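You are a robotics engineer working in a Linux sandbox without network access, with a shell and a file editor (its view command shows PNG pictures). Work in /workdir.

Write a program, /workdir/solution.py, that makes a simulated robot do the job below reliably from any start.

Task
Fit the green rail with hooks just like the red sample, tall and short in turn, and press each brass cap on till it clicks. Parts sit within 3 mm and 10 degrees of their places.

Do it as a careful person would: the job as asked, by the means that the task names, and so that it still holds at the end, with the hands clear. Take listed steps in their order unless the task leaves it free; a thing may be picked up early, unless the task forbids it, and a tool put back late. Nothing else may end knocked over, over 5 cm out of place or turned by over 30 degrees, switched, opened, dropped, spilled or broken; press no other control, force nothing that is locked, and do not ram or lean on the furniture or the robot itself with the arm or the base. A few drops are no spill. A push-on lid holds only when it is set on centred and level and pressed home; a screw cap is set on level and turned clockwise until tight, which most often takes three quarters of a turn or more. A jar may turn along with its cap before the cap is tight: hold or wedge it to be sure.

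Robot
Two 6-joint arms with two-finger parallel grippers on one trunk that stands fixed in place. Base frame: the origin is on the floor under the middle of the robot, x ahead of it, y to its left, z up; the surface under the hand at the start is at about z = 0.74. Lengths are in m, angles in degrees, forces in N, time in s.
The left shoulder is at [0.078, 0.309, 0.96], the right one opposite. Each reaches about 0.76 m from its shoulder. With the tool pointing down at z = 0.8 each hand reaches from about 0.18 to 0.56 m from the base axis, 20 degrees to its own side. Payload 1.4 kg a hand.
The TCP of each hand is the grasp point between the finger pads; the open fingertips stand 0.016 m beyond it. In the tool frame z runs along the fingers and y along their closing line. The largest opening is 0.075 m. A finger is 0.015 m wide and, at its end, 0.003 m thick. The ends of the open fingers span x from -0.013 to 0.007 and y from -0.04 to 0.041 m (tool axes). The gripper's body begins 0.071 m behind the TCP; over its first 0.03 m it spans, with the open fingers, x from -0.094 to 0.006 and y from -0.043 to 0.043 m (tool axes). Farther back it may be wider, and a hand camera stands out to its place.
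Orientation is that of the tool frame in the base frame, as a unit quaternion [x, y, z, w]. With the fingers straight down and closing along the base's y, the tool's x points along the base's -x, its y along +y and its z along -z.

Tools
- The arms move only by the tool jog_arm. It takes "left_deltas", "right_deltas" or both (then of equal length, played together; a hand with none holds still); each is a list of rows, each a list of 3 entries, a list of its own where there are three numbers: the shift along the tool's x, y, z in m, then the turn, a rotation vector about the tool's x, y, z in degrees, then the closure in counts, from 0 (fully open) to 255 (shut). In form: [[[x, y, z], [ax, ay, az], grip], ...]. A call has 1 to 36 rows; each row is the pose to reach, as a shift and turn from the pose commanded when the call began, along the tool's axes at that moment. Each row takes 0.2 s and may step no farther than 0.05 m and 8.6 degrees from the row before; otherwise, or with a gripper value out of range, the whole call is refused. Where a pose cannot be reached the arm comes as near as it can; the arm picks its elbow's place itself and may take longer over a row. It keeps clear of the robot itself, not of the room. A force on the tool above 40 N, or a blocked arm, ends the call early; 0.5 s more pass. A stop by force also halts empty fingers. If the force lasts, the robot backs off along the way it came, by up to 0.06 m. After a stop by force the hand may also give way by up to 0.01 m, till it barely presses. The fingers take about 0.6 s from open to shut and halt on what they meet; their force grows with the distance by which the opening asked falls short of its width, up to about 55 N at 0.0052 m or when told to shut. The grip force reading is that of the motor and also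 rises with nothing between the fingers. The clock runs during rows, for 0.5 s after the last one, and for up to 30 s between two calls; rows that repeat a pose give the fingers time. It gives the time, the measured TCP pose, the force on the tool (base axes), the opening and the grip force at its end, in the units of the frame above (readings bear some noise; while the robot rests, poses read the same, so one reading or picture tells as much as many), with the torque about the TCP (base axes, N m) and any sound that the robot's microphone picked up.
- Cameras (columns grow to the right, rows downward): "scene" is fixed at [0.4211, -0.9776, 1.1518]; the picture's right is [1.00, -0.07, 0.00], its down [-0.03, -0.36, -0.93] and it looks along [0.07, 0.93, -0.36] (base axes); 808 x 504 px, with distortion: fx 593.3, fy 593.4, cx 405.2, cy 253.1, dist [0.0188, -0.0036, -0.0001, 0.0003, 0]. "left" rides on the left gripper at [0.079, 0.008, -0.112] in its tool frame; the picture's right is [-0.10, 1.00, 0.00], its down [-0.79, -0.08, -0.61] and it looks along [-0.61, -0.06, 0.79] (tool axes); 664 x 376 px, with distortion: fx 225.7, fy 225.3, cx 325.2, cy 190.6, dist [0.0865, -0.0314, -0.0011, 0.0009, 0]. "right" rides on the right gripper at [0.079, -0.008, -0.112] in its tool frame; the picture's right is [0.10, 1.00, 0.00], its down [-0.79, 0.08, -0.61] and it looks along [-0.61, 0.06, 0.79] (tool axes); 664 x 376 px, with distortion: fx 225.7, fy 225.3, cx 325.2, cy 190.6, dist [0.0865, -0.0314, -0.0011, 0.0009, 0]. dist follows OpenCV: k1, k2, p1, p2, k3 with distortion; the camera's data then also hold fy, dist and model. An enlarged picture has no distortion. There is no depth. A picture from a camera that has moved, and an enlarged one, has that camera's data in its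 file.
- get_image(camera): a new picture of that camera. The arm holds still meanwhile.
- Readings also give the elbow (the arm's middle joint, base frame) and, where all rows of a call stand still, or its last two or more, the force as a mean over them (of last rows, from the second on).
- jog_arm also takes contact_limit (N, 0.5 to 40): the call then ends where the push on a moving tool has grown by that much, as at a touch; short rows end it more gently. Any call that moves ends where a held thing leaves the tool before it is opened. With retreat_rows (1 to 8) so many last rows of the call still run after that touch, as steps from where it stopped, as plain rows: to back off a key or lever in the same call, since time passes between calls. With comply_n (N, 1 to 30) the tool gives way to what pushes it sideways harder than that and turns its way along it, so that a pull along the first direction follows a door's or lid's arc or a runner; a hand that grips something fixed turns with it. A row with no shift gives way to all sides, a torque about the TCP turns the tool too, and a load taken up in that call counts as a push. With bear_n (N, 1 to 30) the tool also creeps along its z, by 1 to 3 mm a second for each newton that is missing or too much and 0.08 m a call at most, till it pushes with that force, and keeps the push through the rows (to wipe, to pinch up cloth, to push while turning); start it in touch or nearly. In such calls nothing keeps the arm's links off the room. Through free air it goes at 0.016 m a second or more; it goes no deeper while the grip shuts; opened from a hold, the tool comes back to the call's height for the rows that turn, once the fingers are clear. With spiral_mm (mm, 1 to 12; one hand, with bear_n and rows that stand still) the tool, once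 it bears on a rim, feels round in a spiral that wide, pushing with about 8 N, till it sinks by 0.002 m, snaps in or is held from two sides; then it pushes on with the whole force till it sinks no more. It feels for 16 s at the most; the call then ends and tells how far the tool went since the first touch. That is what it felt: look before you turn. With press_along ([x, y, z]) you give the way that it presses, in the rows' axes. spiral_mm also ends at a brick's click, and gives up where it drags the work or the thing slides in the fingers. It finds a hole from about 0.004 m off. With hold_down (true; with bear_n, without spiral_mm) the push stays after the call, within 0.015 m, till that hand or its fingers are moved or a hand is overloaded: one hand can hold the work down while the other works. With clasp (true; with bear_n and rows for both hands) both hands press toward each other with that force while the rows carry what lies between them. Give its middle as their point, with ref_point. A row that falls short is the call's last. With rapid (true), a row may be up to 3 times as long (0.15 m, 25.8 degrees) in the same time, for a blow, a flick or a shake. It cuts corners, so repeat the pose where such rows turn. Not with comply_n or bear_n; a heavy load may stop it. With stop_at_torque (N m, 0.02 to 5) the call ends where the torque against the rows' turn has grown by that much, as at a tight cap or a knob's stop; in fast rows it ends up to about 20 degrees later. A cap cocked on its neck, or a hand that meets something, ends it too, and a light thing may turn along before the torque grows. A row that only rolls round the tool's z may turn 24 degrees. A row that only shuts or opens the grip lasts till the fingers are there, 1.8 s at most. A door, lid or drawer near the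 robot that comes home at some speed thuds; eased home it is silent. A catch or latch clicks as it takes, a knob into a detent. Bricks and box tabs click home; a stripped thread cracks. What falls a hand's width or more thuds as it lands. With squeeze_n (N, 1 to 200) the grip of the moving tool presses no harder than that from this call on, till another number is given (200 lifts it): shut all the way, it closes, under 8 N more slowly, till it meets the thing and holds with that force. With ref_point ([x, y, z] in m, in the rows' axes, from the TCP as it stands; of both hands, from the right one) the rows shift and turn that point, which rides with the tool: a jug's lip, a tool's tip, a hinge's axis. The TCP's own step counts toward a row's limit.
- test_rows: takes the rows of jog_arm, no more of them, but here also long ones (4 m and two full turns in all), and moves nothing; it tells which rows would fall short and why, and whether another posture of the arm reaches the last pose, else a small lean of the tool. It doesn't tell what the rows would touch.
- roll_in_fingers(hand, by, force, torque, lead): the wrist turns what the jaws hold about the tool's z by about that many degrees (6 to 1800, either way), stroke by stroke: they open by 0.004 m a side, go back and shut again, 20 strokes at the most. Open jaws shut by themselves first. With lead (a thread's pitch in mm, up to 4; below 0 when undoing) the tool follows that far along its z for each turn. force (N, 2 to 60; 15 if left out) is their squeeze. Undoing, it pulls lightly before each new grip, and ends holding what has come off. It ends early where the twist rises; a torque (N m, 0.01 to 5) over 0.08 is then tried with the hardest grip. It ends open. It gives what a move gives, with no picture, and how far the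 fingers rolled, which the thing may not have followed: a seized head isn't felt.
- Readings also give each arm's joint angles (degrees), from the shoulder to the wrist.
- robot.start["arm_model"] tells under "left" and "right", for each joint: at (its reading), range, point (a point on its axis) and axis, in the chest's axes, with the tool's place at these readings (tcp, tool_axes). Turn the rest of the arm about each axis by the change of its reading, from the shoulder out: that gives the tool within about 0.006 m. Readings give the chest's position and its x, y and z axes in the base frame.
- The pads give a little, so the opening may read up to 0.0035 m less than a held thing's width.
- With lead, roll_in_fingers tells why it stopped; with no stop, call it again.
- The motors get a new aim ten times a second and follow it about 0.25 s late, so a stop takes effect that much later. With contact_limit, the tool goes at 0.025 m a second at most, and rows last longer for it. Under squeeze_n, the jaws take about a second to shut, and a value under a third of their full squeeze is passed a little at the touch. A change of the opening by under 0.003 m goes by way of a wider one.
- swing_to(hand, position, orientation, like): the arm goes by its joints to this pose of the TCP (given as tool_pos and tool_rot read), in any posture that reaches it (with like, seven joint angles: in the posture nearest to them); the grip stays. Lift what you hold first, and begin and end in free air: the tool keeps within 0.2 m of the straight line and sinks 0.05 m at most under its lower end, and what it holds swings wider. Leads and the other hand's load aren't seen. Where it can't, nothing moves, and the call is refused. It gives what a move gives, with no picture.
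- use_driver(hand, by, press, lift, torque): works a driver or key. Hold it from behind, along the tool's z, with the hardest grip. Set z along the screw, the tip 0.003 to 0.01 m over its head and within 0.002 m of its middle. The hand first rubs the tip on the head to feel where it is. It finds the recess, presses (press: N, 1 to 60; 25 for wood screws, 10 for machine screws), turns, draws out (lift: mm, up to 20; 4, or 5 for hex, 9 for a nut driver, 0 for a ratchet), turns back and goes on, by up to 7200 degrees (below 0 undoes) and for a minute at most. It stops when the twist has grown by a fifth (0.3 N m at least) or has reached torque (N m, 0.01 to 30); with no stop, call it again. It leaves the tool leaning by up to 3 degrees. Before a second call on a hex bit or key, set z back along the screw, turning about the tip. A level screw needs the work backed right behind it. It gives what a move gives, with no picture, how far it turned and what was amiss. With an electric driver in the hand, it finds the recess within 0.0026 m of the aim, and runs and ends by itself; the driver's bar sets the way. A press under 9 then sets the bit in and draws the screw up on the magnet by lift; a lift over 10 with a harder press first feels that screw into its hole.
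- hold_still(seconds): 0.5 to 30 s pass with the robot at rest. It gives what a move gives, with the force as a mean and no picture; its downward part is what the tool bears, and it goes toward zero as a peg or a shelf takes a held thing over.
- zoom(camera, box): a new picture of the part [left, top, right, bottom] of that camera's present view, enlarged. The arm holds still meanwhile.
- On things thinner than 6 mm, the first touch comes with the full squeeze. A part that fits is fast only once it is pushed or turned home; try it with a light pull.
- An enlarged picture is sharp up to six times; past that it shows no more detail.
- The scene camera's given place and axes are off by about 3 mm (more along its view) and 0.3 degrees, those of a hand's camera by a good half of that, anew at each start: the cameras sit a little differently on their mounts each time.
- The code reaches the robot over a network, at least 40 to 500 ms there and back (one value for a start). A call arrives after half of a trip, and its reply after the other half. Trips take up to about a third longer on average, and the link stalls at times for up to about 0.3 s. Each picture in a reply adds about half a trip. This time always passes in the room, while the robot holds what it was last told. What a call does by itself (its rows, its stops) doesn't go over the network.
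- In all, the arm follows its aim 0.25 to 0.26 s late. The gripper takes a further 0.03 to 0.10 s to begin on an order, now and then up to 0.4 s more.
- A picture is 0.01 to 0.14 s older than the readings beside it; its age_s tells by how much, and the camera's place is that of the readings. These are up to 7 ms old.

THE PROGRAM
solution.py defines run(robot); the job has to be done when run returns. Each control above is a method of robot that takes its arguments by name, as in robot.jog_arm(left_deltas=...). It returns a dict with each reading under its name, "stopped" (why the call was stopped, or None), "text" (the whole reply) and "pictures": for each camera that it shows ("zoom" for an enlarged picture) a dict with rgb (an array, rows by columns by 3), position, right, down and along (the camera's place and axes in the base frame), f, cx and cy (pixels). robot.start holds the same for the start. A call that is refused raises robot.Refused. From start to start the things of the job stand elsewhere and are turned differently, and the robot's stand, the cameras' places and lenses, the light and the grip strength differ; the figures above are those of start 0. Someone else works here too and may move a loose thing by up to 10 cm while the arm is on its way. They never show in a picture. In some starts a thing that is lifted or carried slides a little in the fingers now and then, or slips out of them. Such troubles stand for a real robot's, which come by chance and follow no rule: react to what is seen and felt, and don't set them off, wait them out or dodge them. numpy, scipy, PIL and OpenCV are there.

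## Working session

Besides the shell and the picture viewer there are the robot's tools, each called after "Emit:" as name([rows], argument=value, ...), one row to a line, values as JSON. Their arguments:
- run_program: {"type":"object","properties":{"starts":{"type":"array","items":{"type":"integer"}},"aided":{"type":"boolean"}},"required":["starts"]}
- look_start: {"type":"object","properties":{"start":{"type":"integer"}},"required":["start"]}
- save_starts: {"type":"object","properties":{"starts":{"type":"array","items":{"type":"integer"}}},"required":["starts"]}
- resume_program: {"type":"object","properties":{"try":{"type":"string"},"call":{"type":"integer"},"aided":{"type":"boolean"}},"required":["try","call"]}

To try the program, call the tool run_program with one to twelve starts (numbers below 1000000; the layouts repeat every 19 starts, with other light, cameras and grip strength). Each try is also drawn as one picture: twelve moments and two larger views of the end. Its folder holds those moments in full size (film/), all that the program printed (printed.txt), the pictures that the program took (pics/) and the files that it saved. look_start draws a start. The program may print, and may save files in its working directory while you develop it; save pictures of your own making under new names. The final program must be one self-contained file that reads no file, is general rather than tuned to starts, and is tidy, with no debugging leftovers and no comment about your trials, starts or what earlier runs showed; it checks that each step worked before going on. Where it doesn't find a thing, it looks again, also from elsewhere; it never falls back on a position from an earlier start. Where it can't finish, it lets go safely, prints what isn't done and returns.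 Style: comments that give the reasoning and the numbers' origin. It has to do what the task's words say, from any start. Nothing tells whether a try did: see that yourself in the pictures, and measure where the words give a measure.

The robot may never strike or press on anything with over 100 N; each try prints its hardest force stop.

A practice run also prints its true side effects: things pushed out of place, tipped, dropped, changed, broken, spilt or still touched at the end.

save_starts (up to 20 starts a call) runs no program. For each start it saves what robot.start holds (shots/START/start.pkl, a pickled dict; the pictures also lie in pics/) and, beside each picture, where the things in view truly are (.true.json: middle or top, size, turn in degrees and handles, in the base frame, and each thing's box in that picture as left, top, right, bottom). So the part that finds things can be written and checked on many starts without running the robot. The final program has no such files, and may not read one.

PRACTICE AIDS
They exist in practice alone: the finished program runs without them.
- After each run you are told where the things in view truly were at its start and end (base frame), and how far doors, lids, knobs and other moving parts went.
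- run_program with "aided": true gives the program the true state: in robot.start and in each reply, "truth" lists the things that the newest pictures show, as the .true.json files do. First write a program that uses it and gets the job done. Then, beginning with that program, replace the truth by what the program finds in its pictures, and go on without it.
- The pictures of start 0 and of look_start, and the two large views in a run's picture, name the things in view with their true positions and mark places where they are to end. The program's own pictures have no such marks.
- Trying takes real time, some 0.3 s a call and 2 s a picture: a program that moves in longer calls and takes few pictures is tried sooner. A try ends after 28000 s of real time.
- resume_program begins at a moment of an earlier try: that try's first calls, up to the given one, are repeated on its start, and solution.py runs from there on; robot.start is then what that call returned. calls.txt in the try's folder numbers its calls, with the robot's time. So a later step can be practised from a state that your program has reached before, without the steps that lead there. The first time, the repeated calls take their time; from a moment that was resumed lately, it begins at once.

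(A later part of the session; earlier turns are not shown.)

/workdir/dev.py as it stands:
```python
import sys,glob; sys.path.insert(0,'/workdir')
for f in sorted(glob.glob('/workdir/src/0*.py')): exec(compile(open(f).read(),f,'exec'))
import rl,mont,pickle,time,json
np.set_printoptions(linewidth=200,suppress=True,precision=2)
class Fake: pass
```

```bash
cd /workdir && cat src/06_planning.py exp/debug.py show.py ed.py build.sh
```

```text
# ---------------------------------------------------------------- planning

MOVE_COST = 6.0                              # one more pick-up, on the scale of the other costs (1: a drawback)


def shortfall(value, least, enough):
    """A cost: 0 where value is enough, rising to 1 at the least that will do, endless below that."""
    return np.where(value < least, np.inf, np.clip((enough - value) / (enough - least), 0, 1) ** 2)


def jaws_at(points, closing):
    """Hand poses with the fingertips at each point, coming from every side round a closing line."""
    across = unit(np.cross(closing, Z))
    turns = rot(np.outer(np.arange(0, 360, 6) * DEG, closing)) @ np.c_[across, closing, np.cross(across, closing)]
    return pose(np.array(points)[:, None] - TIP_Z * turns[:, :, 2], turns).reshape(-1, 4, 4)


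def hook_grasps(shape):
    """Hand poses in the hook's frame, with the width that each grips and its cost."""
    def gripped(tools):
        points = apply(inv(tools), shape.points)
        depth = within_fingers(points)
        touched = np.where(depth > -shape.radius, points[..., 1], np.nan)
        low, high = np.fmin.reduce(touched, 1), np.fmax.reduce(touched, 1)
        # Wire that stays on the pads, which end 30 mm from the tips, if the hand is 1.5 mm off.
        length = ((depth > 1.5 * MM) & (points[..., 2] > TIP_Z - 30 * MM) & (points[..., 0] > -12 * MM)).sum(1) * 1.6 * MM
        return tools @ pose(np.outer(np.nan_to_num(low + high) / 2, Y)), high - low + 2 * shape.radius, length

    upright = [Z * z for z in np.arange(7 * MM, shape.height - 13 * MM, 4 * MM)]
    corner, top = (X + Z) * 4 * MM, X * 3 * MM + Z * (shape.height - 9 * MM)
    across = np.concatenate([jaws_at(upright + [corner, top, -corner, X * 14 * MM - Z * 3 * MM], side * Y)
                             for side in (-1, 1)])
    tools, widths, lengths = gripped(across)
    costs = shortfall(lengths, 8 * MM, 36 * MM)
    # Pinched front to back, the hook turns till its bent top is as thin as can be between the pads.
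    for side in (-1, 1):
        options = [gripped(jaws_at([point + Y * y * MM for point in upright for y in (-4, 0, 4)],
                                   rot(Y * slant * DEG) @ X * side)) for slant in range(0, 31, 3)]
        thinnest = np.nan_to_num([option[1] for option in options]).argmin(0)
        tool, width, length = (np.array(column)[thinnest, np.arange(len(thinnest))] for column in zip(*options))
        tools, widths = np.r_[tools, tool], np.r_[widths, width]
        costs = np.r_[costs, 1.5 + shortfall(length, 9 * MM, 30 * MM)]
    return tools, widths, costs


def cap_grasps():
    """As hook_grasps, across the cap's cylinder: on the dome the pads would slide off."""
    line = np.outer(np.linspace(0, CAP.band, 31), Z)
    tools = np.concatenate([jaws_at([line.mean(0)], Y) @ pose(Z * depth * MM) for depth in (-2, -1, 0, 1, 2, 4, 6)])
    length = (within_fingers(apply(inv(tools), line)) > 0).mean(1) * CAP.band
    return tools, np.full(len(tools), CAP.width), 2 * shortfall(length, 1.8 * MM, 6 * MM)


@lru_cache(None)
def grasps(shape):
    tools, widths, costs = cap_grasps() if shape is CAP else hook_grasps(shape)
    usable = np.isfinite(costs)
    return tools[usable], widths[usable], costs[usable]


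def lowest(shape, frame):
    return apply(frame, shape.points)[..., 2].min(-1) - shape.radius


def least_gap(tools, opening, parts):
    """How near an open hand comes to the parts on its way straight down to each of the poses."""
    gaps = np.full(len(tools), np.inf)
    for part in parts:
        if np.linalg.norm(part.centre - tools[0, :3, 3]) < 0.22:
            points = np.vstack([part.points[::2] - Z * lift * MM for lift in (0, 6, 13, 22, 34)])
            gaps = np.minimum(gaps, hand_distance(apply(inv(tools), points), opening).min(1) - part.shape.radius)
    return gaps


def clearance_cost(table, tools, opening, parts):
    corners = apply(tools, hand_corners(opening, np.r_[16, 14, 10, 5, 0, -8, -16, -29, -43, -50] * MM))
    height = (corners[..., 2] - ground(table.rail, corners, 1.5 * MM)).min(1)
    return shortfall(height, 1.0 * MM, 3.5 * MM) + 3 * shortfall(least_gap(tools, opening, parts), 1.2 * MM, 6 * MM)


class Stop:
    """A pose that a part has or might be given, and what each grasp costs each arm there."""

    def __init__(self, arms, part, grips=None):
        self.part, self.checked = part, False
        # A cap is the same however it is spun round its axis.
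        spins = pose(turn=rot(np.outer(np.arange(0, 360, 10 if part.shape is CAP else 360) * DEG, Z)))
        self.tools = (part.pose @ spins)[:, None] @ (grasps(part.shape)[0] if grips is None else grips)
        bottom = lowest(part.shape, part.pose)
        above = (self.tools[..., 2, :3] @ hand_corners(part.shape.width).T).min(-1) + self.tools[..., 2, 3] > bottom
        if part.rest == "fitted" and grips is None:
            above &= grasps(part.shape)[1] > part.shape.width - MM      # a pinch is too inexact for the rail
        tools = self.tools[above]
        # The calibration and the camera's view are best with the fingers within 25 degrees of straight down.
        lean = shortfall(np.arcsin(np.clip(-tools[:, 2, 2], -1, 1)), 25 * DEG, 72 * DEG) * 3
        self.costs = np.full((len(arms),) + above.shape, np.inf)
        for costs, arm in zip(self.costs, arms):
            room = np.minimum(arm.linkage.room(tools), arm.linkage.room(shifted(tools, Z * (CLEAR_Z + 0.01 - bottom))))
            costs[above] = lean + 3 * shortfall(room, 8 * DEG, 28 * DEG)

    def check(self, table, moved, opening):
        """Add the costs of what stands around. That takes longer, so only stops on a route get it."""
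        usable = np.isfinite(self.costs).any(0)
        if usable.any():
            self.costs[:, usable] += clearance_cost(table, self.tools[usable], opening, table.obstacles(moved) + [self.part])
        self.checked = True

    def tool(self, arm, grasp):
        return self.tools[self.costs[arm, :, grasp].argmin(), grasp]


def free_spots(table, moved, wanted):
    """Level places, well away from the other parts, as near as can be to the wanted ones."""
    grid = np.array(list(product(np.arange(0.31, 0.63, 0.01), np.arange(-0.5, 0.501, 0.01), [0.0])))
    grid[:, 2] = ground(table.rail, grid, 45 * MM)
    good = (grid[:, 2] == ground(table.rail, grid, -45 * MM))
    for part in table.obstacles(moved):
        good &= np.linalg.norm((grid - part.centre)[:, :2], axis=1) > 0.075
    return grid[good][np.unique(np.linalg.norm(grid[good][:, None, :2] - wanted, axis=2).argmin(0))]


def layovers(table, part):
    """Poses in which the part could be set down on its way."""
    poses = []
    spots = free_spots(table, part, np.array(list(product((0.35, 0.46, 0.55), (-0.33, -0.18, -0.06, 0, 0.06, 0.18, 0.33)))))
    for rest in ["upright"] if part.rest == "upright" or part.shape is CAP else HOOK_RESTS:
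        for heading, spot in product(range(0, 360, 360 if part.shape is CAP else 30), spots):
            frame = pose(spot, rot(Z * heading * DEG) @ RESTS[part.shape][rest]) @ pose(-part.shape.centre)
            poses.append(Part(part.shape, shifted(frame, Z * (spot[2] - lowest(part.shape, frame))), rest))
    return poses


class Move:
    """One pick-up, and the part as it is to stand after it; None for a cap that is to be turned over."""

    def __init__(self, arms, stop, choice, result, slack):
        arm, grasp = divmod(choice, stop.costs.shape[2])
        self.arm, self.part, self.tool, self.result = arms[arm], stop.part, stop.tool(arm, grasp), result
        self.width, self.opening = grasps(stop.part.shape)[1][grasp], stop.part.shape.width + slack


def plan(arms, table, part, goal, slack):
    """The first move of the cheapest route to goal, or to any free spot if that is None; None if there is
    no route. slack: how much wider than the part the fingers open."""
    opening = part.shape.width + slack
    stops = [Stop(arms, part)] + ([Stop(arms, goal)] if goal else [])
    for detour in (False, True):
        stops += [Stop(arms, other) for other in (layovers(table, part) if detour else [])
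                  if goal or np.linalg.norm(other.centre - part.centre) > 0.08]
        while len(stops) > 1:
            costs = np.array([stop.costs.min(1).ravel() for stop in stops])
            gripping = np.tile(grasps(part.shape)[2], len(arms)) + MOVE_COST
            ends = np.array([stop.part is goal if goal else stop.part.rest == "upright" for stop in stops])
            ends[0] = False
            # Work back from the end: the cost still to come, with a grasp held and with the part at a stop.
            to_come = np.where(ends, 0.0, np.inf)
            for _ in range(5):
                holding = costs[1:] + to_come[1:, None]
                to_come = np.where(ends, 0.0, (costs + gripping + holding.min(0)).min(1))
            if to_come[0] > (1000 if detour else 2 * MOVE_COST):
                break
            route, choices = [0], []
            while not ends[route[-1]]:
                choices.append((costs[route[-1]] + gripping + holding.min(0)).argmin())
                route.append(1 + holding[:, choices[-1]].argmin())
            if all(stops[i].checked for i in route):
                return Move(arms, stops[0], choices[0], stops[route[1]].part, slack)
            for i in route:
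                if not stops[i].checked:
                    stops[i].check(table, part, opening)
    return None


def plan_turning(arms, table, cap, slack):
    """A move that takes a cap from its hollow side, leaving the dome free for the other hand."""
    stop = Stop(arms, cap)
    stop.check(table, cap, CAP.width + slack)
    tools, _, gripping = grasps(CAP)
    # Tips that reach less far over the cylinder leave more of it to the other hand.
    costs = stop.costs.min(1) + gripping + 3 * shortfall(tools[:, 2, 2], 0.5, 1.0) + 0.25 * tools[:, 2, 3] / MM
    return Move(arms, stop, costs.argmin(), None, slack) if np.isfinite(costs.min()) else None


def plan_handover(giver, taker):
    """The giver's pose for passing its cap on, and the taker's grasp in the cap's frame."""
    cap = giver.held.pose
    # The taker's fingers lie crosswise to the giver's and end 3 mm short of the cap's flat face.
    heading = np.arctan2(cap[1, 1], cap[1, 0])
    turns = np.array([pointing_down(heading + half, lean * DEG) for half in (0, np.pi) for lean in (12, 18)])
    grips = pose(Z * 3 * MM - TIP_Z * turns[:, :, 2], turns)
    places = np.array([[x, 0, 0.95] for x in (0.36, 0.42, 0.48)])
    frames = pose(places[:, None], Rotation.random(20000, random_state=0).as_matrix()).reshape(-1, 4, 4)
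    frames = frames[frames[:, 1, 2] * taker.sign > 0.8]
    giving, taking = frames @ inv(cap), frames[:, None] @ grips
    room = np.minimum(giver.linkage.room(giving)[:, None], taker.linkage.room(taking))
    room = np.minimum(room, taker.linkage.room(taking @ pose(-Z * 0.07)))
    frame, grip = np.unravel_index(room.argmax(), room.shape)
    log("handover room", room.max() / DEG, giver.linkage.angles(giving[frame]) / DEG, taker.linkage.angles(taking[frame, grip]) / DEG, frames[frame][:3, 2:].T.ravel())
    return giving[frame], grips[grip]


def plan_release(arm, table, wishes, opening):
    """The first of the wished poses that the held part can be given, and the hand's pose for it."""
    for wish in wishes:
        stop = Stop([arm], wish, inv(arm.held.pose)[None])
        stop.check(table, None, opening)
        if np.isfinite(stop.costs.min()):
            return wish, stop.tool(0, 0)
    return None, None


def seat(rail, shape, index):
    """A part as it belongs on a stud: the hook's foot in the groove, the cap on the hook's eye."""
    foot = np.r_[STUDS[index, :2], GROOVE_Z]
    return Part(shape, rail @ pose(foot + Z * 2 * TALL.radius if shape is CAP else foot - shape.eye), "fitted")



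import pickle,time,traceback
np.set_printoptions(linewidth=200,suppress=True,precision=1)
_f=open('dbg.txt','w'); _S=dict(n=0,t=0,pics=[],truth=None,k=0,job=None,rail=None)
def _tr(p,part,frame):
    s=part.shape; mid=apply(frame,(s.points.max(0)+s.points.min(0))/2)
    if _S['rail'] is None: return ''
    M=_S['job'].rail@inv(_S['rail']); c=[(apply(M,o['centre'])-mid,o) for o in p.truth or [] if o['name'][:4]==s.name[:4] or (s is CAP and 'cap' in o['name'])]
    if not c: return 'truth none'
    d,o=min(c,key=lambda c:np.linalg.norm(c[0])); yaw=(o['yaw']+90+(rotvec(M)[2]-np.arctan2(frame[1,0],frame[0,0]))/DEG+180)%360-180
    return f"ERR {d*1000} tilt {o['tilt']}/{np.arccos(np.clip(frame[2,2],-1,1))/DEG:.0f}"+('' if s is CAP else f' yaw {yaw:.0f}')
def log(*a):
    if a[0]=='   sighted':
        _,p,part,frame,m=a; p.info['draw'].append((part.shape.name,frame)); p.info['prior']=(part.shape.name,part.pose,part.rest)
        a=(f'   sighted pic{p.k}',part.rest,(apply(frame,part.shape.centre)-part.centre)*1000,rotvec(frame@inv(part.pose))/DEG,f'{m:.2f}',_tr(p,part,frame))
    if a[0]=='   over': a[2].info['draw'].append((a[3].shape.name,a[3].pose)); a=(f'   over pic{a[2].k}',a[1],_tr(a[2],a[3],a[3].pose))
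    print(re.sub(r'(?<=\S) +',' ',' '.join(map(str,(f"[{_S['n']} {_S['t']:.0f}s]",)+a))).replace('[ ','['),file=_f,flush=True)
class Spy:
    def __init__(s,r): s.r=r; s.start=r.start; s.Refused=r.Refused; s.note(r.start)
    def note(s,r):
        for o in r.get('truth') or []:
            if o['name']=='green rail': _S['rail']=pose([*o['centre'][:2],0],rot(Z*(o['yaw']+90)*DEG))
    def __getattr__(s,name):
        def f(**k):
            r=getattr(s.r,name)(**k); _S['n']+=1; _S['t']=r.get('time_s',_S['t'])
            if name in('zoom','get_image'): _S['k']+=1; _S['truth']=r.get('truth'); s.note(r)
            odd=[l for l in r['text'].split('\n') if (name=='jog_arm' or 'heard' in l) and not l.startswith(('time_s','left_','right_','chest','left joints allow','right joints allow','stops so far'))]
            if odd or r['stopped']: log('  !!',r['stopped'],[o for o in odd if not r['stopped'] or r['stopped'] not in o])
            return r
        return f
_look=Arm.look
def _look2(s,*a,**k):
    p=_look(s,*a,**k); p.k=_S['k']; p.truth=_S['truth']; p.info=dict(k=p.k,n=_S['n'],side=s.side,gains=s.gains,opening=s.opening,truth=p.truth,scale=p.scale,read=p.read,mount=p.mount,draw=[],camera=p.camera); _S['pics'].append(p.info); return p
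Arm.look=_look2
_obs=Table.observe
def _obs2(s,p,*a,**k):
    p.info['before']=[(q.shape.name,q.pose,q.rest,[x.k for x in q.pictures]) for q in s.loose]; p.info['fitted']=[(q.shape.name,q.pose) for q in s.fitted]; p.info['rail']=s.rail
    t=time.process_time(); r=_obs(s,p,*a,**k); new=[q for q in s.loose if q.pictures and q.pictures[0] is p]
    p.info['draw']+=[(q.shape.name,q.pose) for q in new]
    log(f'  pic{p.k} {time.process_time()-t:.1f}s',len(s.loose),'|',' ; '.join(f"{q.shape.name[:5]} {q.rest} {(q.centre*1000).round().astype(int)} {q.match:.2f}" for q in new)); return r
Table.observe=_obs2
_init=Job.__init__
def _init2(s,r): _init(s,r); _S['job']=s
Job.__init__=_init2
def _save(): pickle.dump(_S['pics'],open('pics.pkl','wb')); log('cpu',time.process_time())
_run=run
def run(robot):
    try: _run(Spy(robot))
    except Exception: log(traceback.format_exc()); raise
    finally: _save()
exec(open('/workdir/dev.py').read())
SH={s.name:s for s in (TALL,SHORT,CAP)}
_c={}
def infos(run):
    if run not in _c:
        d=glob.glob(f'/workdir/runs/{run}')[0]
        _c[run]=({i['k']:i for i in pickle.load(open(d+'/pics.pkl','rb'))},sorted([f for f in glob.glob(d+'/pics/*.png') if '/000_' not in f],key=lambda f:int(f.split('/')[-1].split('_')[0])))
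    return _c[run]
def getpic(run,k):
    I,F=infos(run); i=I[k]; sh=rl.pic(F[k-1])
    p=Picture(sh,i['camera'],i['gains'],sh['f']/i['scale']); p.tool=i['camera']@inv(i['mount']); p.hide_hand(p.tool,i['opening']); p.info=i; p.k=k; p.shot=sh; p.read=i['read']; p.mount=i['mount']
    return p
def draw(p,items=None,up=1,crop=None,gain=1.0):
    im=np.clip(255*(p.shot['rgb'][...,::-1]/255.)**gain,0,255).astype(np.uint8); im=cv2.resize(im,None,fx=up,fy=up,interpolation=cv2.INTER_CUBIC)
    items=[(SH[n],f) for n,f in p.info['draw']] if items is None else items
    for s,f in items:
        pts=s.silhouette(p,f)[0] if isinstance(s,Cap) else apply(f,s.points)
        for q in p.project(pts)[0]: cv2.circle(im,tuple(np.round((q+.5)*up-.5).astype(int)),1,(255,0,255),-1)
    for c in cv2.findContours(cv2.resize((p.clear<.5).astype(np.uint8),None,fx=up,fy=up),cv2.RETR_LIST,cv2.CHAIN_APPROX_NONE)[0]: im[c[::3,0,1],c[::3,0,0]]=(0,0,255)
    if crop is not None and items:
        c=p.project(apply(items[0][1],items[0][0].centre)); r=int(crop*c[1]*up); im=cv2.getRectSubPix(im,(2*r,2*r),tuple(map(float,c[0]*up)))
    cv2.putText(im,str(p.k),(5,22),0,0.8,(0,255,255),2); return im
if __name__=='__main__':
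    run,cols,w=sys.argv[1],int(sys.argv[2]),int(sys.argv[3])
    mont.mont([draw(getpic(run,int(k)),gain=.8) for k in sys.argv[4:]],cols,'/workdir/pics/m.png',w)
def rep(f,a,b,n=1):
    import glob
    f=glob.glob('/workdir/src/'+f+'*')[0]; s=open(f).read(); assert s.count(a)>=1,('missing',f,a); assert n==0 or s.count(a)==n,('many',s.count(a),a); open(f,'w').write(s.replace(a,b))
def between(f,a,b,new):
    import glob
    f=glob.glob('/workdir/src/'+f+'*')[0]; s=open(f).read(); assert s.count(a)==1,(s.count(a),a); i=s.index(a); j=s.index(b,i+len(a)) if b else len(s); open(f,'w').write(s[:i]+new+s[j:])
#!/bin/bash
# debug build by default; "final" strips the log lines
cd /workdir
if [ "$1" = final ]; then cat src/0*.py | grep -v '^ *log(' > solution.py; else cat src/0*.py $@ exp/debug.py > solution.py; fi
python3 -m py_compile solution.py && (python3 -m pyflakes solution.py 2>/dev/null | head)
```

```bash
cd /workdir && grep -v "lower" runs/009_start5/dbg.txt | cut -c1-210 | sed -n 1,140p
```

```text
[4 10s] mount left [-1.6 -2.3 3.6]
[27 58s] calibrated 9 1.254736357138341
[29 63s] pic12 0.3s 1 | cap dome [375 149 747] 0.87
[37 73s] touch [0.3 0.3 0.7] miss -2.7 sigma 1.7
[40 78s] pic13 0.8s 1 | 
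[50 91s] touch [0.6 0.3 0.8] miss 0.7 sigma 2.3
[53 96s] pic14 1.8s 4 | cap upright [539 77 759] 0.97 ; tall upright [631 46 768] 0.91 ; short upright [640 -34 760] 0.88
[62 109s] touch [0.6 -0. 0.8] miss -0.0 sigma 0.8
[65 115s] pic15 1.1s 5 | cap dome [375 150 747] 0.95 ; cap upright [370 -91 747] 0.96 ; cap dome [536 78 759] 0.80
[67 118s] pic16 1.2s 6 | cap upright [539 76 759] 0.96 ; tall upright [511 282 768] 1.00 ; tall upright [631 45 768] 0.84
[69 122s] pic17 0.4s 6 | short upright [638 -33 760] 0.96 ; tall upright [629 47 768] 0.95
[71 125s] pic18 0.0s 6 | 
[73 127s] pic19 0.2s 6 | tall upright [511 284 768] 0.97
[75 130s] pic20 0.2s 6 | 
[78 136s] mount right [1. 1.9 1. ]
[99 184s] calibrated 9 0.8779845078140216
[101 188s] pic32 1.8s 7 | cap upright [368 -90 747] 0.94 ; short upright [458 -345 760] 0.90
[109 199s] touch [0.3 -0.3 0.7] miss -1.8 sigma 1.5
[112 205s] pic33 0.8s 9 | cap upright [590 -307 759] 0.99 ; cap upright [634 -230 759] 0.98
[122 217s] touch [0.6 -0.4 0.8] miss 1.8 sigma 2.3
[125 223s] pic34 0.4s 9 | cap upright [540 76 759] 0.99 ; tall upright [632 45 768] 0.99 ; short upright [640 -35 760] 1.00
[135 235s] touch [0.6 -0. 0.8] miss 0.4 sigma 0.8
[138 241s] pic35 1.0s 9 | cap upright [368 -89 747] 0.98 ; short upright [458 -343 760] 0.92
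[140 245s] pic36 1.1s 10 | cap upright [592 -308 759] 0.97 ; cap upright [538 76 759] 0.98 ; tall upright [527 -300 768] 0.84 ; short upright [639 -34 760] 0.96
[142 248s] pic37 0.4s 10 | cap upright [636 -230 759] 0.99 ; tall upright [631 46 768] 1.00 ; short upright [639 -34 760] 1.00
[144 252s] pic38 0.9s 10 | cap upright [592 -308 759] 0.99 ; cap upright [636 -230 759] 0.99
[146 255s] pic39 1.0s 10 | cap upright [592 -310 759] 0.96 ; tall upright [526 -302 768] 0.86 ; short upright [457 -347 760] 0.96
[148 258s] pic40 1.6s 10 | short upright [457 -346 760] 0.89
[150 263s] pic41 0.4s 10 | cap upright [592 -308 759] 0.90 ; short upright [458 -345 760] 0.98 ; tall upright [527 -300 768] 0.96
[152 266s] pic42 0.1s 10 | cap upright [636 -232 759] 0.99
[154 269s] pic43 0.1s 10 | cap upright [369 -90 747] 0.99
[156 272s] pic44 0.4s 10 | tall upright [632 45 768] 1.00 ; short upright [640 -36 760] 1.00
[159 283s] pic45 0.3s 10 | cap upright [539 78 759] 0.96
[161 286s] pic46 0.2s 10 | cap dome [374 149 747] 0.77
[163 290s] pic47 0.2s 10 | cap dome [374 151 747] 0.82
[165 293s] pic48 0.3s 10 | tall upright [510 283 768] 0.99
[165 293s] MOVE 0 right tall hook upright [526.7 -300. 768.4] w 14 lean 18 -> fitted [444. -222.3 780.3]
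[168 301s] pic49 0.3s 10 | cap upright [591 -309 759] 1.00 ; tall upright [526 -301 768] 0.98
[171 304s] sighted pic50 upright [-0. -0.3 0.3] [0.1 -0.1 -0.2] 0.95 ERR [1.8 1. -0.8] tilt 0/0 yaw -0
[177 312s] shut 14.2 14.2 miss [-0.1 -0.1 0.3]
[181 317s] sighted pic52 held [-0.2 0. 0.4] [0.1 -0.2 0. ] 0.60 ERR [1.2 0. -1.8] tilt 1/1 yaw -0
[185 321s] over pic53 [0.6 0.4 0. ] ERR [0.8 -1.5 -0.2] tilt 1/1 yaw -0
[197 335s] sighted pic54 fitted [1.4 0.1 0.2] [-0.1 0.5 0.9] 0.96 ERR [-0. -0.2 -0.5] tilt 0/1 yaw 0
[197 335s] MOVE 1 right short hook upright [457.6 -345. 760.2] w 14 lean 18 -> fitted [446.9 -138.3 772. ]
[199 338s] pic55 0.2s 9 | cap upright [594 -309 759] 0.99 ; short upright [459 -346 760] 0.97
[202 344s] sighted pic56 upright [-1.1 -0.6 -0.4] [0.2 0.4 -0.2] 0.97 ERR [0.8 0.7 -0.1] tilt 0/1 yaw -1
[208 352s] shut 14.1 14.2 miss [0.3 -0.4 -0.2]
[212 357s] sighted pic58 held [0.3 0.4 -0. ] [0. -0.2 -0.1] 0.90 ERR [0.4 -0.5 -0.7] tilt 1/0 yaw 0
[216 360s] over pic59 [0.7 -0. 0. ] ERR [-0.2 0.1 -0.3] tilt 0/0 yaw 0
[226 372s] sighted pic60 fitted [1. -0.3 0.1] [0.6 0.7 -0.2] 1.00 ERR [-0.6 -0.6 -0.5] tilt 0/1 yaw 0
[226 372s] MOVE 2 left tall hook upright [631.6 44.5 768.4] w 14 lean 42 -> upright [340. -20. 756.3]
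[229 382s] pic61 0.4s 8 | tall upright [630 47 768] 1.00 ; short upright [638 -32 760] 1.00
[232 386s] sighted pic62 upright [1.4 -0.6 2.2] [-0.2 -0.2 0. ] 1.00 ERR [-0.4 -1.8 -2.5] tilt 0/0 yaw -0
[239 395s] shut 14.0 14.2 miss [0.3 0.6 -0.5]
[242 402s] sighted pic63 held [0.7 1.7 1.9] [-0.7 -0.4 -0.3] 0.75 ERR [1.1 0.2 -0.2] tilt 0/1 yaw 0
[242 402s] SLID
[242 402s] TROUBLE there is no way to set the tall hook down
[251 415s] pic64 0.8s 8 | cap upright [368 -93 747] 0.98 ; tall upright [342 -18 756] 0.86
[254 424s] pic65 0.3s 8 | cap upright [369 -90 747] 0.98 ; tall upright [342 -15 756] 1.00
[254 424s] MOVE 2 right tall hook upright [342. -14.8 756.4] w 14 lean 18 -> fitted [444.2 -54.3 780.3]
[256 428s] pic66 0.2s 8 | tall upright [341 -14 756] 1.00
[259 434s] sighted pic67 upright [-0.4 -0.6 0.4] [-0.1 0.2 -0.1] 1.00 ERR [1.6 -2.4 -0.8] tilt 0/1 yaw -1
[267 445s] shut 13.7 14.2 miss [0.5 0.1 -0.8]
[271 451s] sighted pic69 held [0.2 -0.1 1. ] [-0.9 -0.3 0.6] 0.54 ERR [1.1 -0.3 -1.1] tilt 1/1 yaw -1
[279 458s] over pic70 [0.5 0. 0.8] ERR [1. -1. -0.] tilt 0/0 yaw 0
[291 472s] sighted pic71 fitted [1.9 0.7 0.4] [-0.2 0.3 1.1] 1.00 ERR [-1.5 -0.9 -0.7] tilt 0/0 yaw -0
[291 472s] MOVE 3 right short hook upright [637.9 -31.7 760. ] w 14 lean 48 -> upright [340. -20. 748.]
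[293 476s] pic72 0.2s 7 | short upright [637 -36 760] 1.00
[296 482s] sighted pic73 upright [0.6 0.1 0.7] [-0.1 -0.2 -0.1] 1.00 ERR [0.7 1.4 -1.1] tilt 0/0 yaw 0
[302 490s] shut 14.0 14.2 miss [1.2 0.4 2.4]
[305 495s] sighted pic74 held [-0.1 0. 1. ] [2. -0.8 0.1] 0.74 ERR [0.5 -2.7 -1.3] tilt 1/2 yaw -1
[307 497s] over pic75 [-0.5 0.6 0.4] ERR [0.3 -2. 0.3] tilt 0/1 yaw -0
[319 510s] pic76 0.3s 7 | cap dome [372 154 747] 0.78
[321 514s] pic77 0.2s 7 | cap upright [368 -89 747] 0.98 ; short upright [342 -16 748] 1.00
[321 514s] MOVE 3 left short hook upright [342.2 -16.2 748. ] w 14 lean 18 -> fitted [447.2 29.7 772. ]
[325 526s] pic78 0.8s 7 | cap upright [369 -91 747] 0.99 ; short upright [343 -20 748] 0.72
[328 532s] sighted pic79 upright [-0.3 -0.6 0.5] [-0.1 0.6 -1.6] 0.80 ERR [-0.9 1.1 -1. ] tilt 0/0 yaw 3
[334 540s] shut 13.9 14.2 miss [-0. -0.8 -0.6]
[338 548s] sighted pic81 held [0.4 0. 0.2] [0.2 0.8 -0. ] 0.88 ERR [-1.8 -0.1 0.5] tilt 1/1 yaw 0
[344 553s] over pic82 [0.4 -0.3 -0.3] ERR [-0.9 0.3 -0. ] tilt 1/0 yaw 1
[356 566s] sighted pic83 fitted [0.2 0.1 0. ] [-0.8 -2.8 0.6] 0.97 ERR [0.6 -0.2 -0.7] tilt 0/3 yaw 0
[356 566s] MOVE 4 left tall hook upright [510.5 282.8 768.3] w 14 lean 12 -> upright [460. 330. 768.3]
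[358 570s] pic84 0.2s 6 | tall upright [510 281 768] 1.00
[361 576s] sighted pic85 upright [-0.5 0.1 0.6] [0.2 0.2 -0. ] 1.00 ERR [0.5 0.1 -1.1] tilt 0/0 yaw 1
[366 583s] shut 13.8 14.2 miss [0.3 0.2 -0.4]
[369 589s] sighted pic86 held [0. -0.4 0.9] [0.7 0.1 -0.1] 1.00 ERR [-0.7 -1. -1.5] tilt 1/0 yaw 0
[372 592s] over pic87 [0.6 -0. 0.7] ERR [0.1 -1. -0.1] tilt 1/0 yaw 0
[382 603s] pic88 0.2s 6 | tall upright [459 331 769] 1.00
[382 603s] MOVE 4 left tall hook upright [459.5 331. 768.5] w 14 lean 6 -> fitted [444.5 113.7 780.3]
[385 612s] pic89 0.8s 6 | 
[388 618s] sighted pic90 upright [0.1 -0.7 0.9] [0.3 -0.3 -0.7] 0.50 ERR [-0.7 -1.2 -1.3] tilt 0/1 yaw 1
[388 618s] TROUBLE the tall hook is not where it should be
[397 631s] pic91 0.2s 6 | tall upright [459 330 769] 0.98
[397 631s] MOVE 4 left tall hook upright [459.1 330.2 768.6] w 14 lean 5 -> fitted [444.5 113.7 780.3]
[399 636s] pic92 0.8s 6 | tall upright [460 328 769] 0.62
[402 642s] sighted pic93 upright [-0.1 0.7 -0.2] [-0.2 -0.9 -0. ] 0.56 ERR [-0.5 0.4 -0.4] tilt 0/1 yaw 2
[402 642s] TROUBLE the tall hook is not where it should be
[411 655s] pic94 0.3s 6 | tall upright [459 331 768] 0.98
[413 658s] pic95 0.3s 6 | tall upright [460 329 769] 0.99
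[413 658s] MOVE 4 left tall hook upright [459.5 328.9 768.5] w 14 lean 5 -> fitted [444.5 113.7 780.3]
[415 662s] pic96 1.6s 6 | 
[418 669s] sighted pic97 upright [0.3 0.5 0.1] [0.3 -0.8 -0.5] 0.49 ERR [-0.9 -0.2 -0.6] tilt 0/1 yaw 1
[418 669s] TROUBLE the tall hook is not where it should be
[427 682s] pic98 0.2s 6 | tall upright [459 330 768] 0.99
[427 682s] MOVE 4 left tall hook upright [459.2 330.5 768.5] w 14 lean 6 -> fitted [444.5 113.7 780.3]
[429 687s] pic99 0.8s 6 | 
[432 693s] sighted pic100 upright [0.5 -1.2 1. ] [0.1 -0.4 -0.4] 0.50 ERR [-0.9 -0.2 -1.5] tilt 0/1 yaw 1
[432 693s] TROUBLE the tall hook is not where it should be
[441 706s] pic101 0.2s 6 | tall upright [460 331 769] 0.99
[441 706s] MOVE 4 left tall hook upright [459.5 330.8 768.6] w 14 lean 5 -> fitted [444.5 113.7 780.3]
[443 711s] pic102 0.8s 6 | 
[446 717s] sighted pic103 upright [0.1 -0.9 0.8] [0.1 -0.4 -1. ] 0.50 ERR [-0.7 -0.8 -1.3] tilt 0/1 yaw 1
[446 717s] TROUBLE the tall hook is not where it should be
[455 730s] pic104 0.3s 6 | tall upright [459 331 769] 0.98
[457 733s] pic105 0.2s 6 | tall upright [460 329 769] 0.99
[457 733s] MOVE 4 left tall hook upright [460. 328.7 768.5] w 14 lean 6 -> fitted [444.5 113.7 780.3]
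[459 737s] pic106 1.4s 6 | 
[462 744s] sighted pic107 upright [-0.5 0.7 -0.1] [0.3 -0.7 -0.8] 0.50 ERR [-0.6 -0.3 -0.4] tilt 0/1 yaw 1
[462 744s] TROUBLE the tall hook is not where it should be
[471 758s] pic108 0.2s 6 | tall upright [459 331 769] 0.98
[471 758s] MOVE 4 left tall hook upright [459.3 331. 768.5] w 14 lean 5 -> fitted [444.5 113.7 780.3]
[473 762s] pic109 0.8s 6 | 
[476 768s] sighted pic110 upright [0.3 -0.9 1. ] [0.2 -0.3 -0.7] 0.50 ERR [-0.8 -1. -1.5] tilt 0/1 yaw 1
[476 768s] TROUBLE the tall hook is not where it should be
[485 782s] pic111 0.3s 6 | tall upright [460 331 769] 0.99
[485 782s] MOVE 4 left tall hook upright [459.9 331. 768.6] w 14 lean 5 -> fitted [444.5 113.7 780.3]
[487 786s] pic112 0.8s 6 | tall upright [460 329 769] 0.62
[490 793s] sighted pic113 upright [-0. -0.3 0.5] [-0.2 -1.3 0. ] 0.60 ERR [-0.4 0.2 -1.1] tilt 0/2 yaw 3
[490 793s] TROUBLE the tall hook is not where it should be
[499 806s] pic114 0.3s 6 | tall upright [460 331 769] 0.98
[501 809s] pic115 0.2s 6 | tall upright [459 329 769] 0.99
[501 809s] MOVE 4 left tall hook upright [459.4 329.2 768.5] w 14 lean 5 -> fitted [444.5 113.7 780.3]
[503 813s] pic116 1.5s 6 | 
[506 820s] sighted pic117 upright [-0. 0.8 -0.4] [0.3 -0.8 -0.8] 0.50 ERR [-0.4 -0.8 -0.1] tilt 0/1 yaw 1
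[506 820s] TROUBLE the tall hook is not where it should be
[515 833s] pic118 0.3s 6 | tall upright [460 330 769] 0.99
[515 833s] MOVE 4 left tall hook upright [459.6 329.7 768.6] w 14 lean 5 -> fitted [444.5 113.7 780.3]
[517 838s] pic119 1.5s 6 | 
[520 845s] sighted pic120 upright [-0.1 -0.3 0.4] [0.2 -0.6 -0.7] 0.48 ERR [-0.6 -0.3 -1. ] tilt 0/1 yaw 1
[520 845s] TROUBLE the tall hook is not where it should be
```

```bash
cd /workdir && export OMP_NUM_THREADS=1 && python3 show.py 009_start5 2 664 89 90 92 93 52 69
```

```text
(no output)
```

View /workdir/pics/m.png

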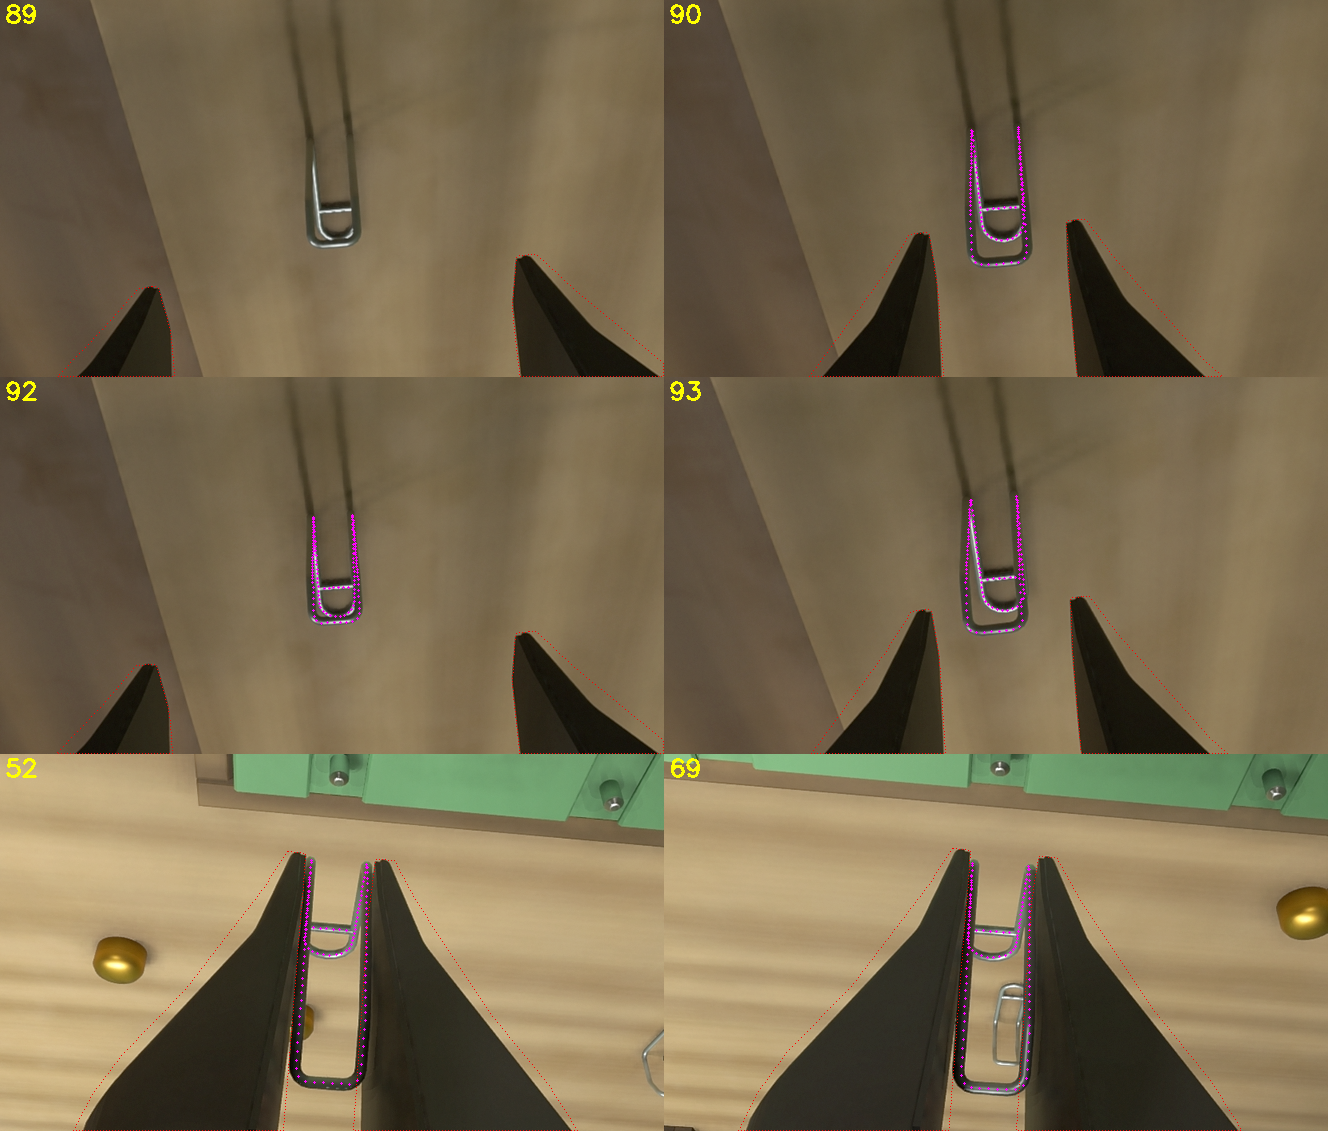

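```bash
cd /workdir && grep -v "lower" runs/009_start5/dbg.txt | cut -c1-190 | sed -n '150,230p'
```

```text
[551 899s] sighted pic127 upright [1.7 0. -1. ] [-0.4 0.7 0. ] 0.97 ERR [-1.4 -0.2 0.9] tilt 0/1
[558 907s] shut 20.8 22.0 miss [0.2 -0.2 -0.3]
[562 911s] sighted pic129 held [1.5 -0.1 -1.6] [0.2 1.1 -0. ] 0.82 ERR [-2.7 0.5 1.2] tilt 1/1
[568 917s] over pic130 [0.2 0.2 -0.6] ERR [-2.1 -0.2 0.2] tilt 1/0
[574 924s] !! None ['heard: snap']
[579 930s] sighted pic131 fitted [1.8 0. -1.1] [0. 0.1 -0. ] 0.61 ERR [-1.8 -0. 1.7] tilt 0/0
[579 930s] MOVE 6 right cap upright [635.3 -230.6 759. ] w 22 lean 30 -> fitted [464.9 -138.4 773.4]
[581 933s] pic132 0.1s 5 | cap upright [635 -230 759] 0.98
[584 937s] sighted pic133 upright [1.2 0.8 -1.2] [-0.2 1.4 0. ] 0.95 ERR [-1. -1. 1.1] tilt 0/2
[590 944s] shut 20.6 22.0 miss [0.1 0.5 -0.2]
[594 948s] sighted pic135 held [2. 0.3 -0.3] [-2. 2.2 -0. ] 0.63 ERR [-1.9 -1.5 1.1] tilt 2/4
[602 956s] over pic136 [0.3 0.6 0.4] ERR [-0.3 -0.6 1.2] tilt 2/0
[608 962s] !! None ['heard: snap']
[613 969s] sighted pic137 fitted [1.8 1. -1.3] [-0.2 0.3 0. ] 0.73 ERR [-1.8 -1. 1.9] tilt 0/0
[613 969s] MOVE 7 right cap upright [369.2 -91.5 747. ] w 22 lean 12 -> fitted [465.1 -54.4 773.4]
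[615 974s] pic138 0.1s 4 | cap upright [369 -90 747] 0.99
[618 977s] sighted pic139 upright [1. -1. -2.4] [0.4 0.5 0. ] 0.96 ERR [-1.6 -0.3 2.4] tilt 0/1
[621 981s] shut 20.8 22.0 miss [-0.1 -0.4 -0.4]
[625 986s] sighted pic141 held [1.4 -0.1 -1.5] [-0.3 0.7 -0. ] 0.91 ERR [-3.2 0. 2.4] tilt 1/0
[628 989s] over pic142 [-0.6 -0.3 -0.4] ERR [-1.5 -0.7 1. ] tilt 1/0
[634 996s] !! None ['heard: snap']
[639 1002s] sighted pic143 fitted [0.2 0.4 -0.9] [-0.1 -0. 0. ] 0.54 ERR [-0.2 -0.4 1.5] tilt 0/0
[639 1002s] MOVE 8 left cap upright [538.7 77.9 759. ] w 22 lean 24 -> fitted [465.2 29.6 773.4]
[642 1012s] pic144 0.1s 3 | cap upright [538 77 759] 0.98
[645 1019s] sighted pic145 upright [0. 0. 0.] [-0. -0. 0.] 0.00 ERR [-23.9 -60.1 -0.1] tilt 0/0
[645 1019s] TROUBLE the cap is not where it should be
[654 1030s] pic146 0.1s 3 | cap upright [513 17 759] 0.97
[656 1033s] pic147 0.1s 3 | cap upright [513 18 759] 0.94
[656 1033s] MOVE 8 left cap upright [513.4 17.8 759.1] w 22 lean 24 -> fitted [465.2 29.6 773.4]
[658 1038s] pic148 0.1s 3 | cap upright [514 19 759] 0.94
[661 1043s] sighted pic149 upright [1.1 -0.5 -2.2] [-0.4 0.5 0. ] 0.96 ERR [-1.2 -1.7 2.1] tilt 0/0
[666 1049s] shut 20.4 22.0 miss [0.1 0.5 0.3]
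[670 1053s] sighted pic151 held [2.1 -0.1 -0.9] [1.2 1.7 -0. ] 0.85 ERR [-1.4 -0.5 1.6] tilt 0/2
[670 1053s] SLID
[674 1056s] over pic152 [-0.2 0. -0.6] ERR [-0.8 0. 2.2] tilt 2/0
[681 1064s] !! None ['heard: snap']
[686 1070s] sighted pic153 fitted [1.9 0.2 -1.1] [-0.2 0.4 0. ] 0.63 ERR [-1.9 -0.2 1.7] tilt 0/0
[688 1076s] cpu 59.037872441
```

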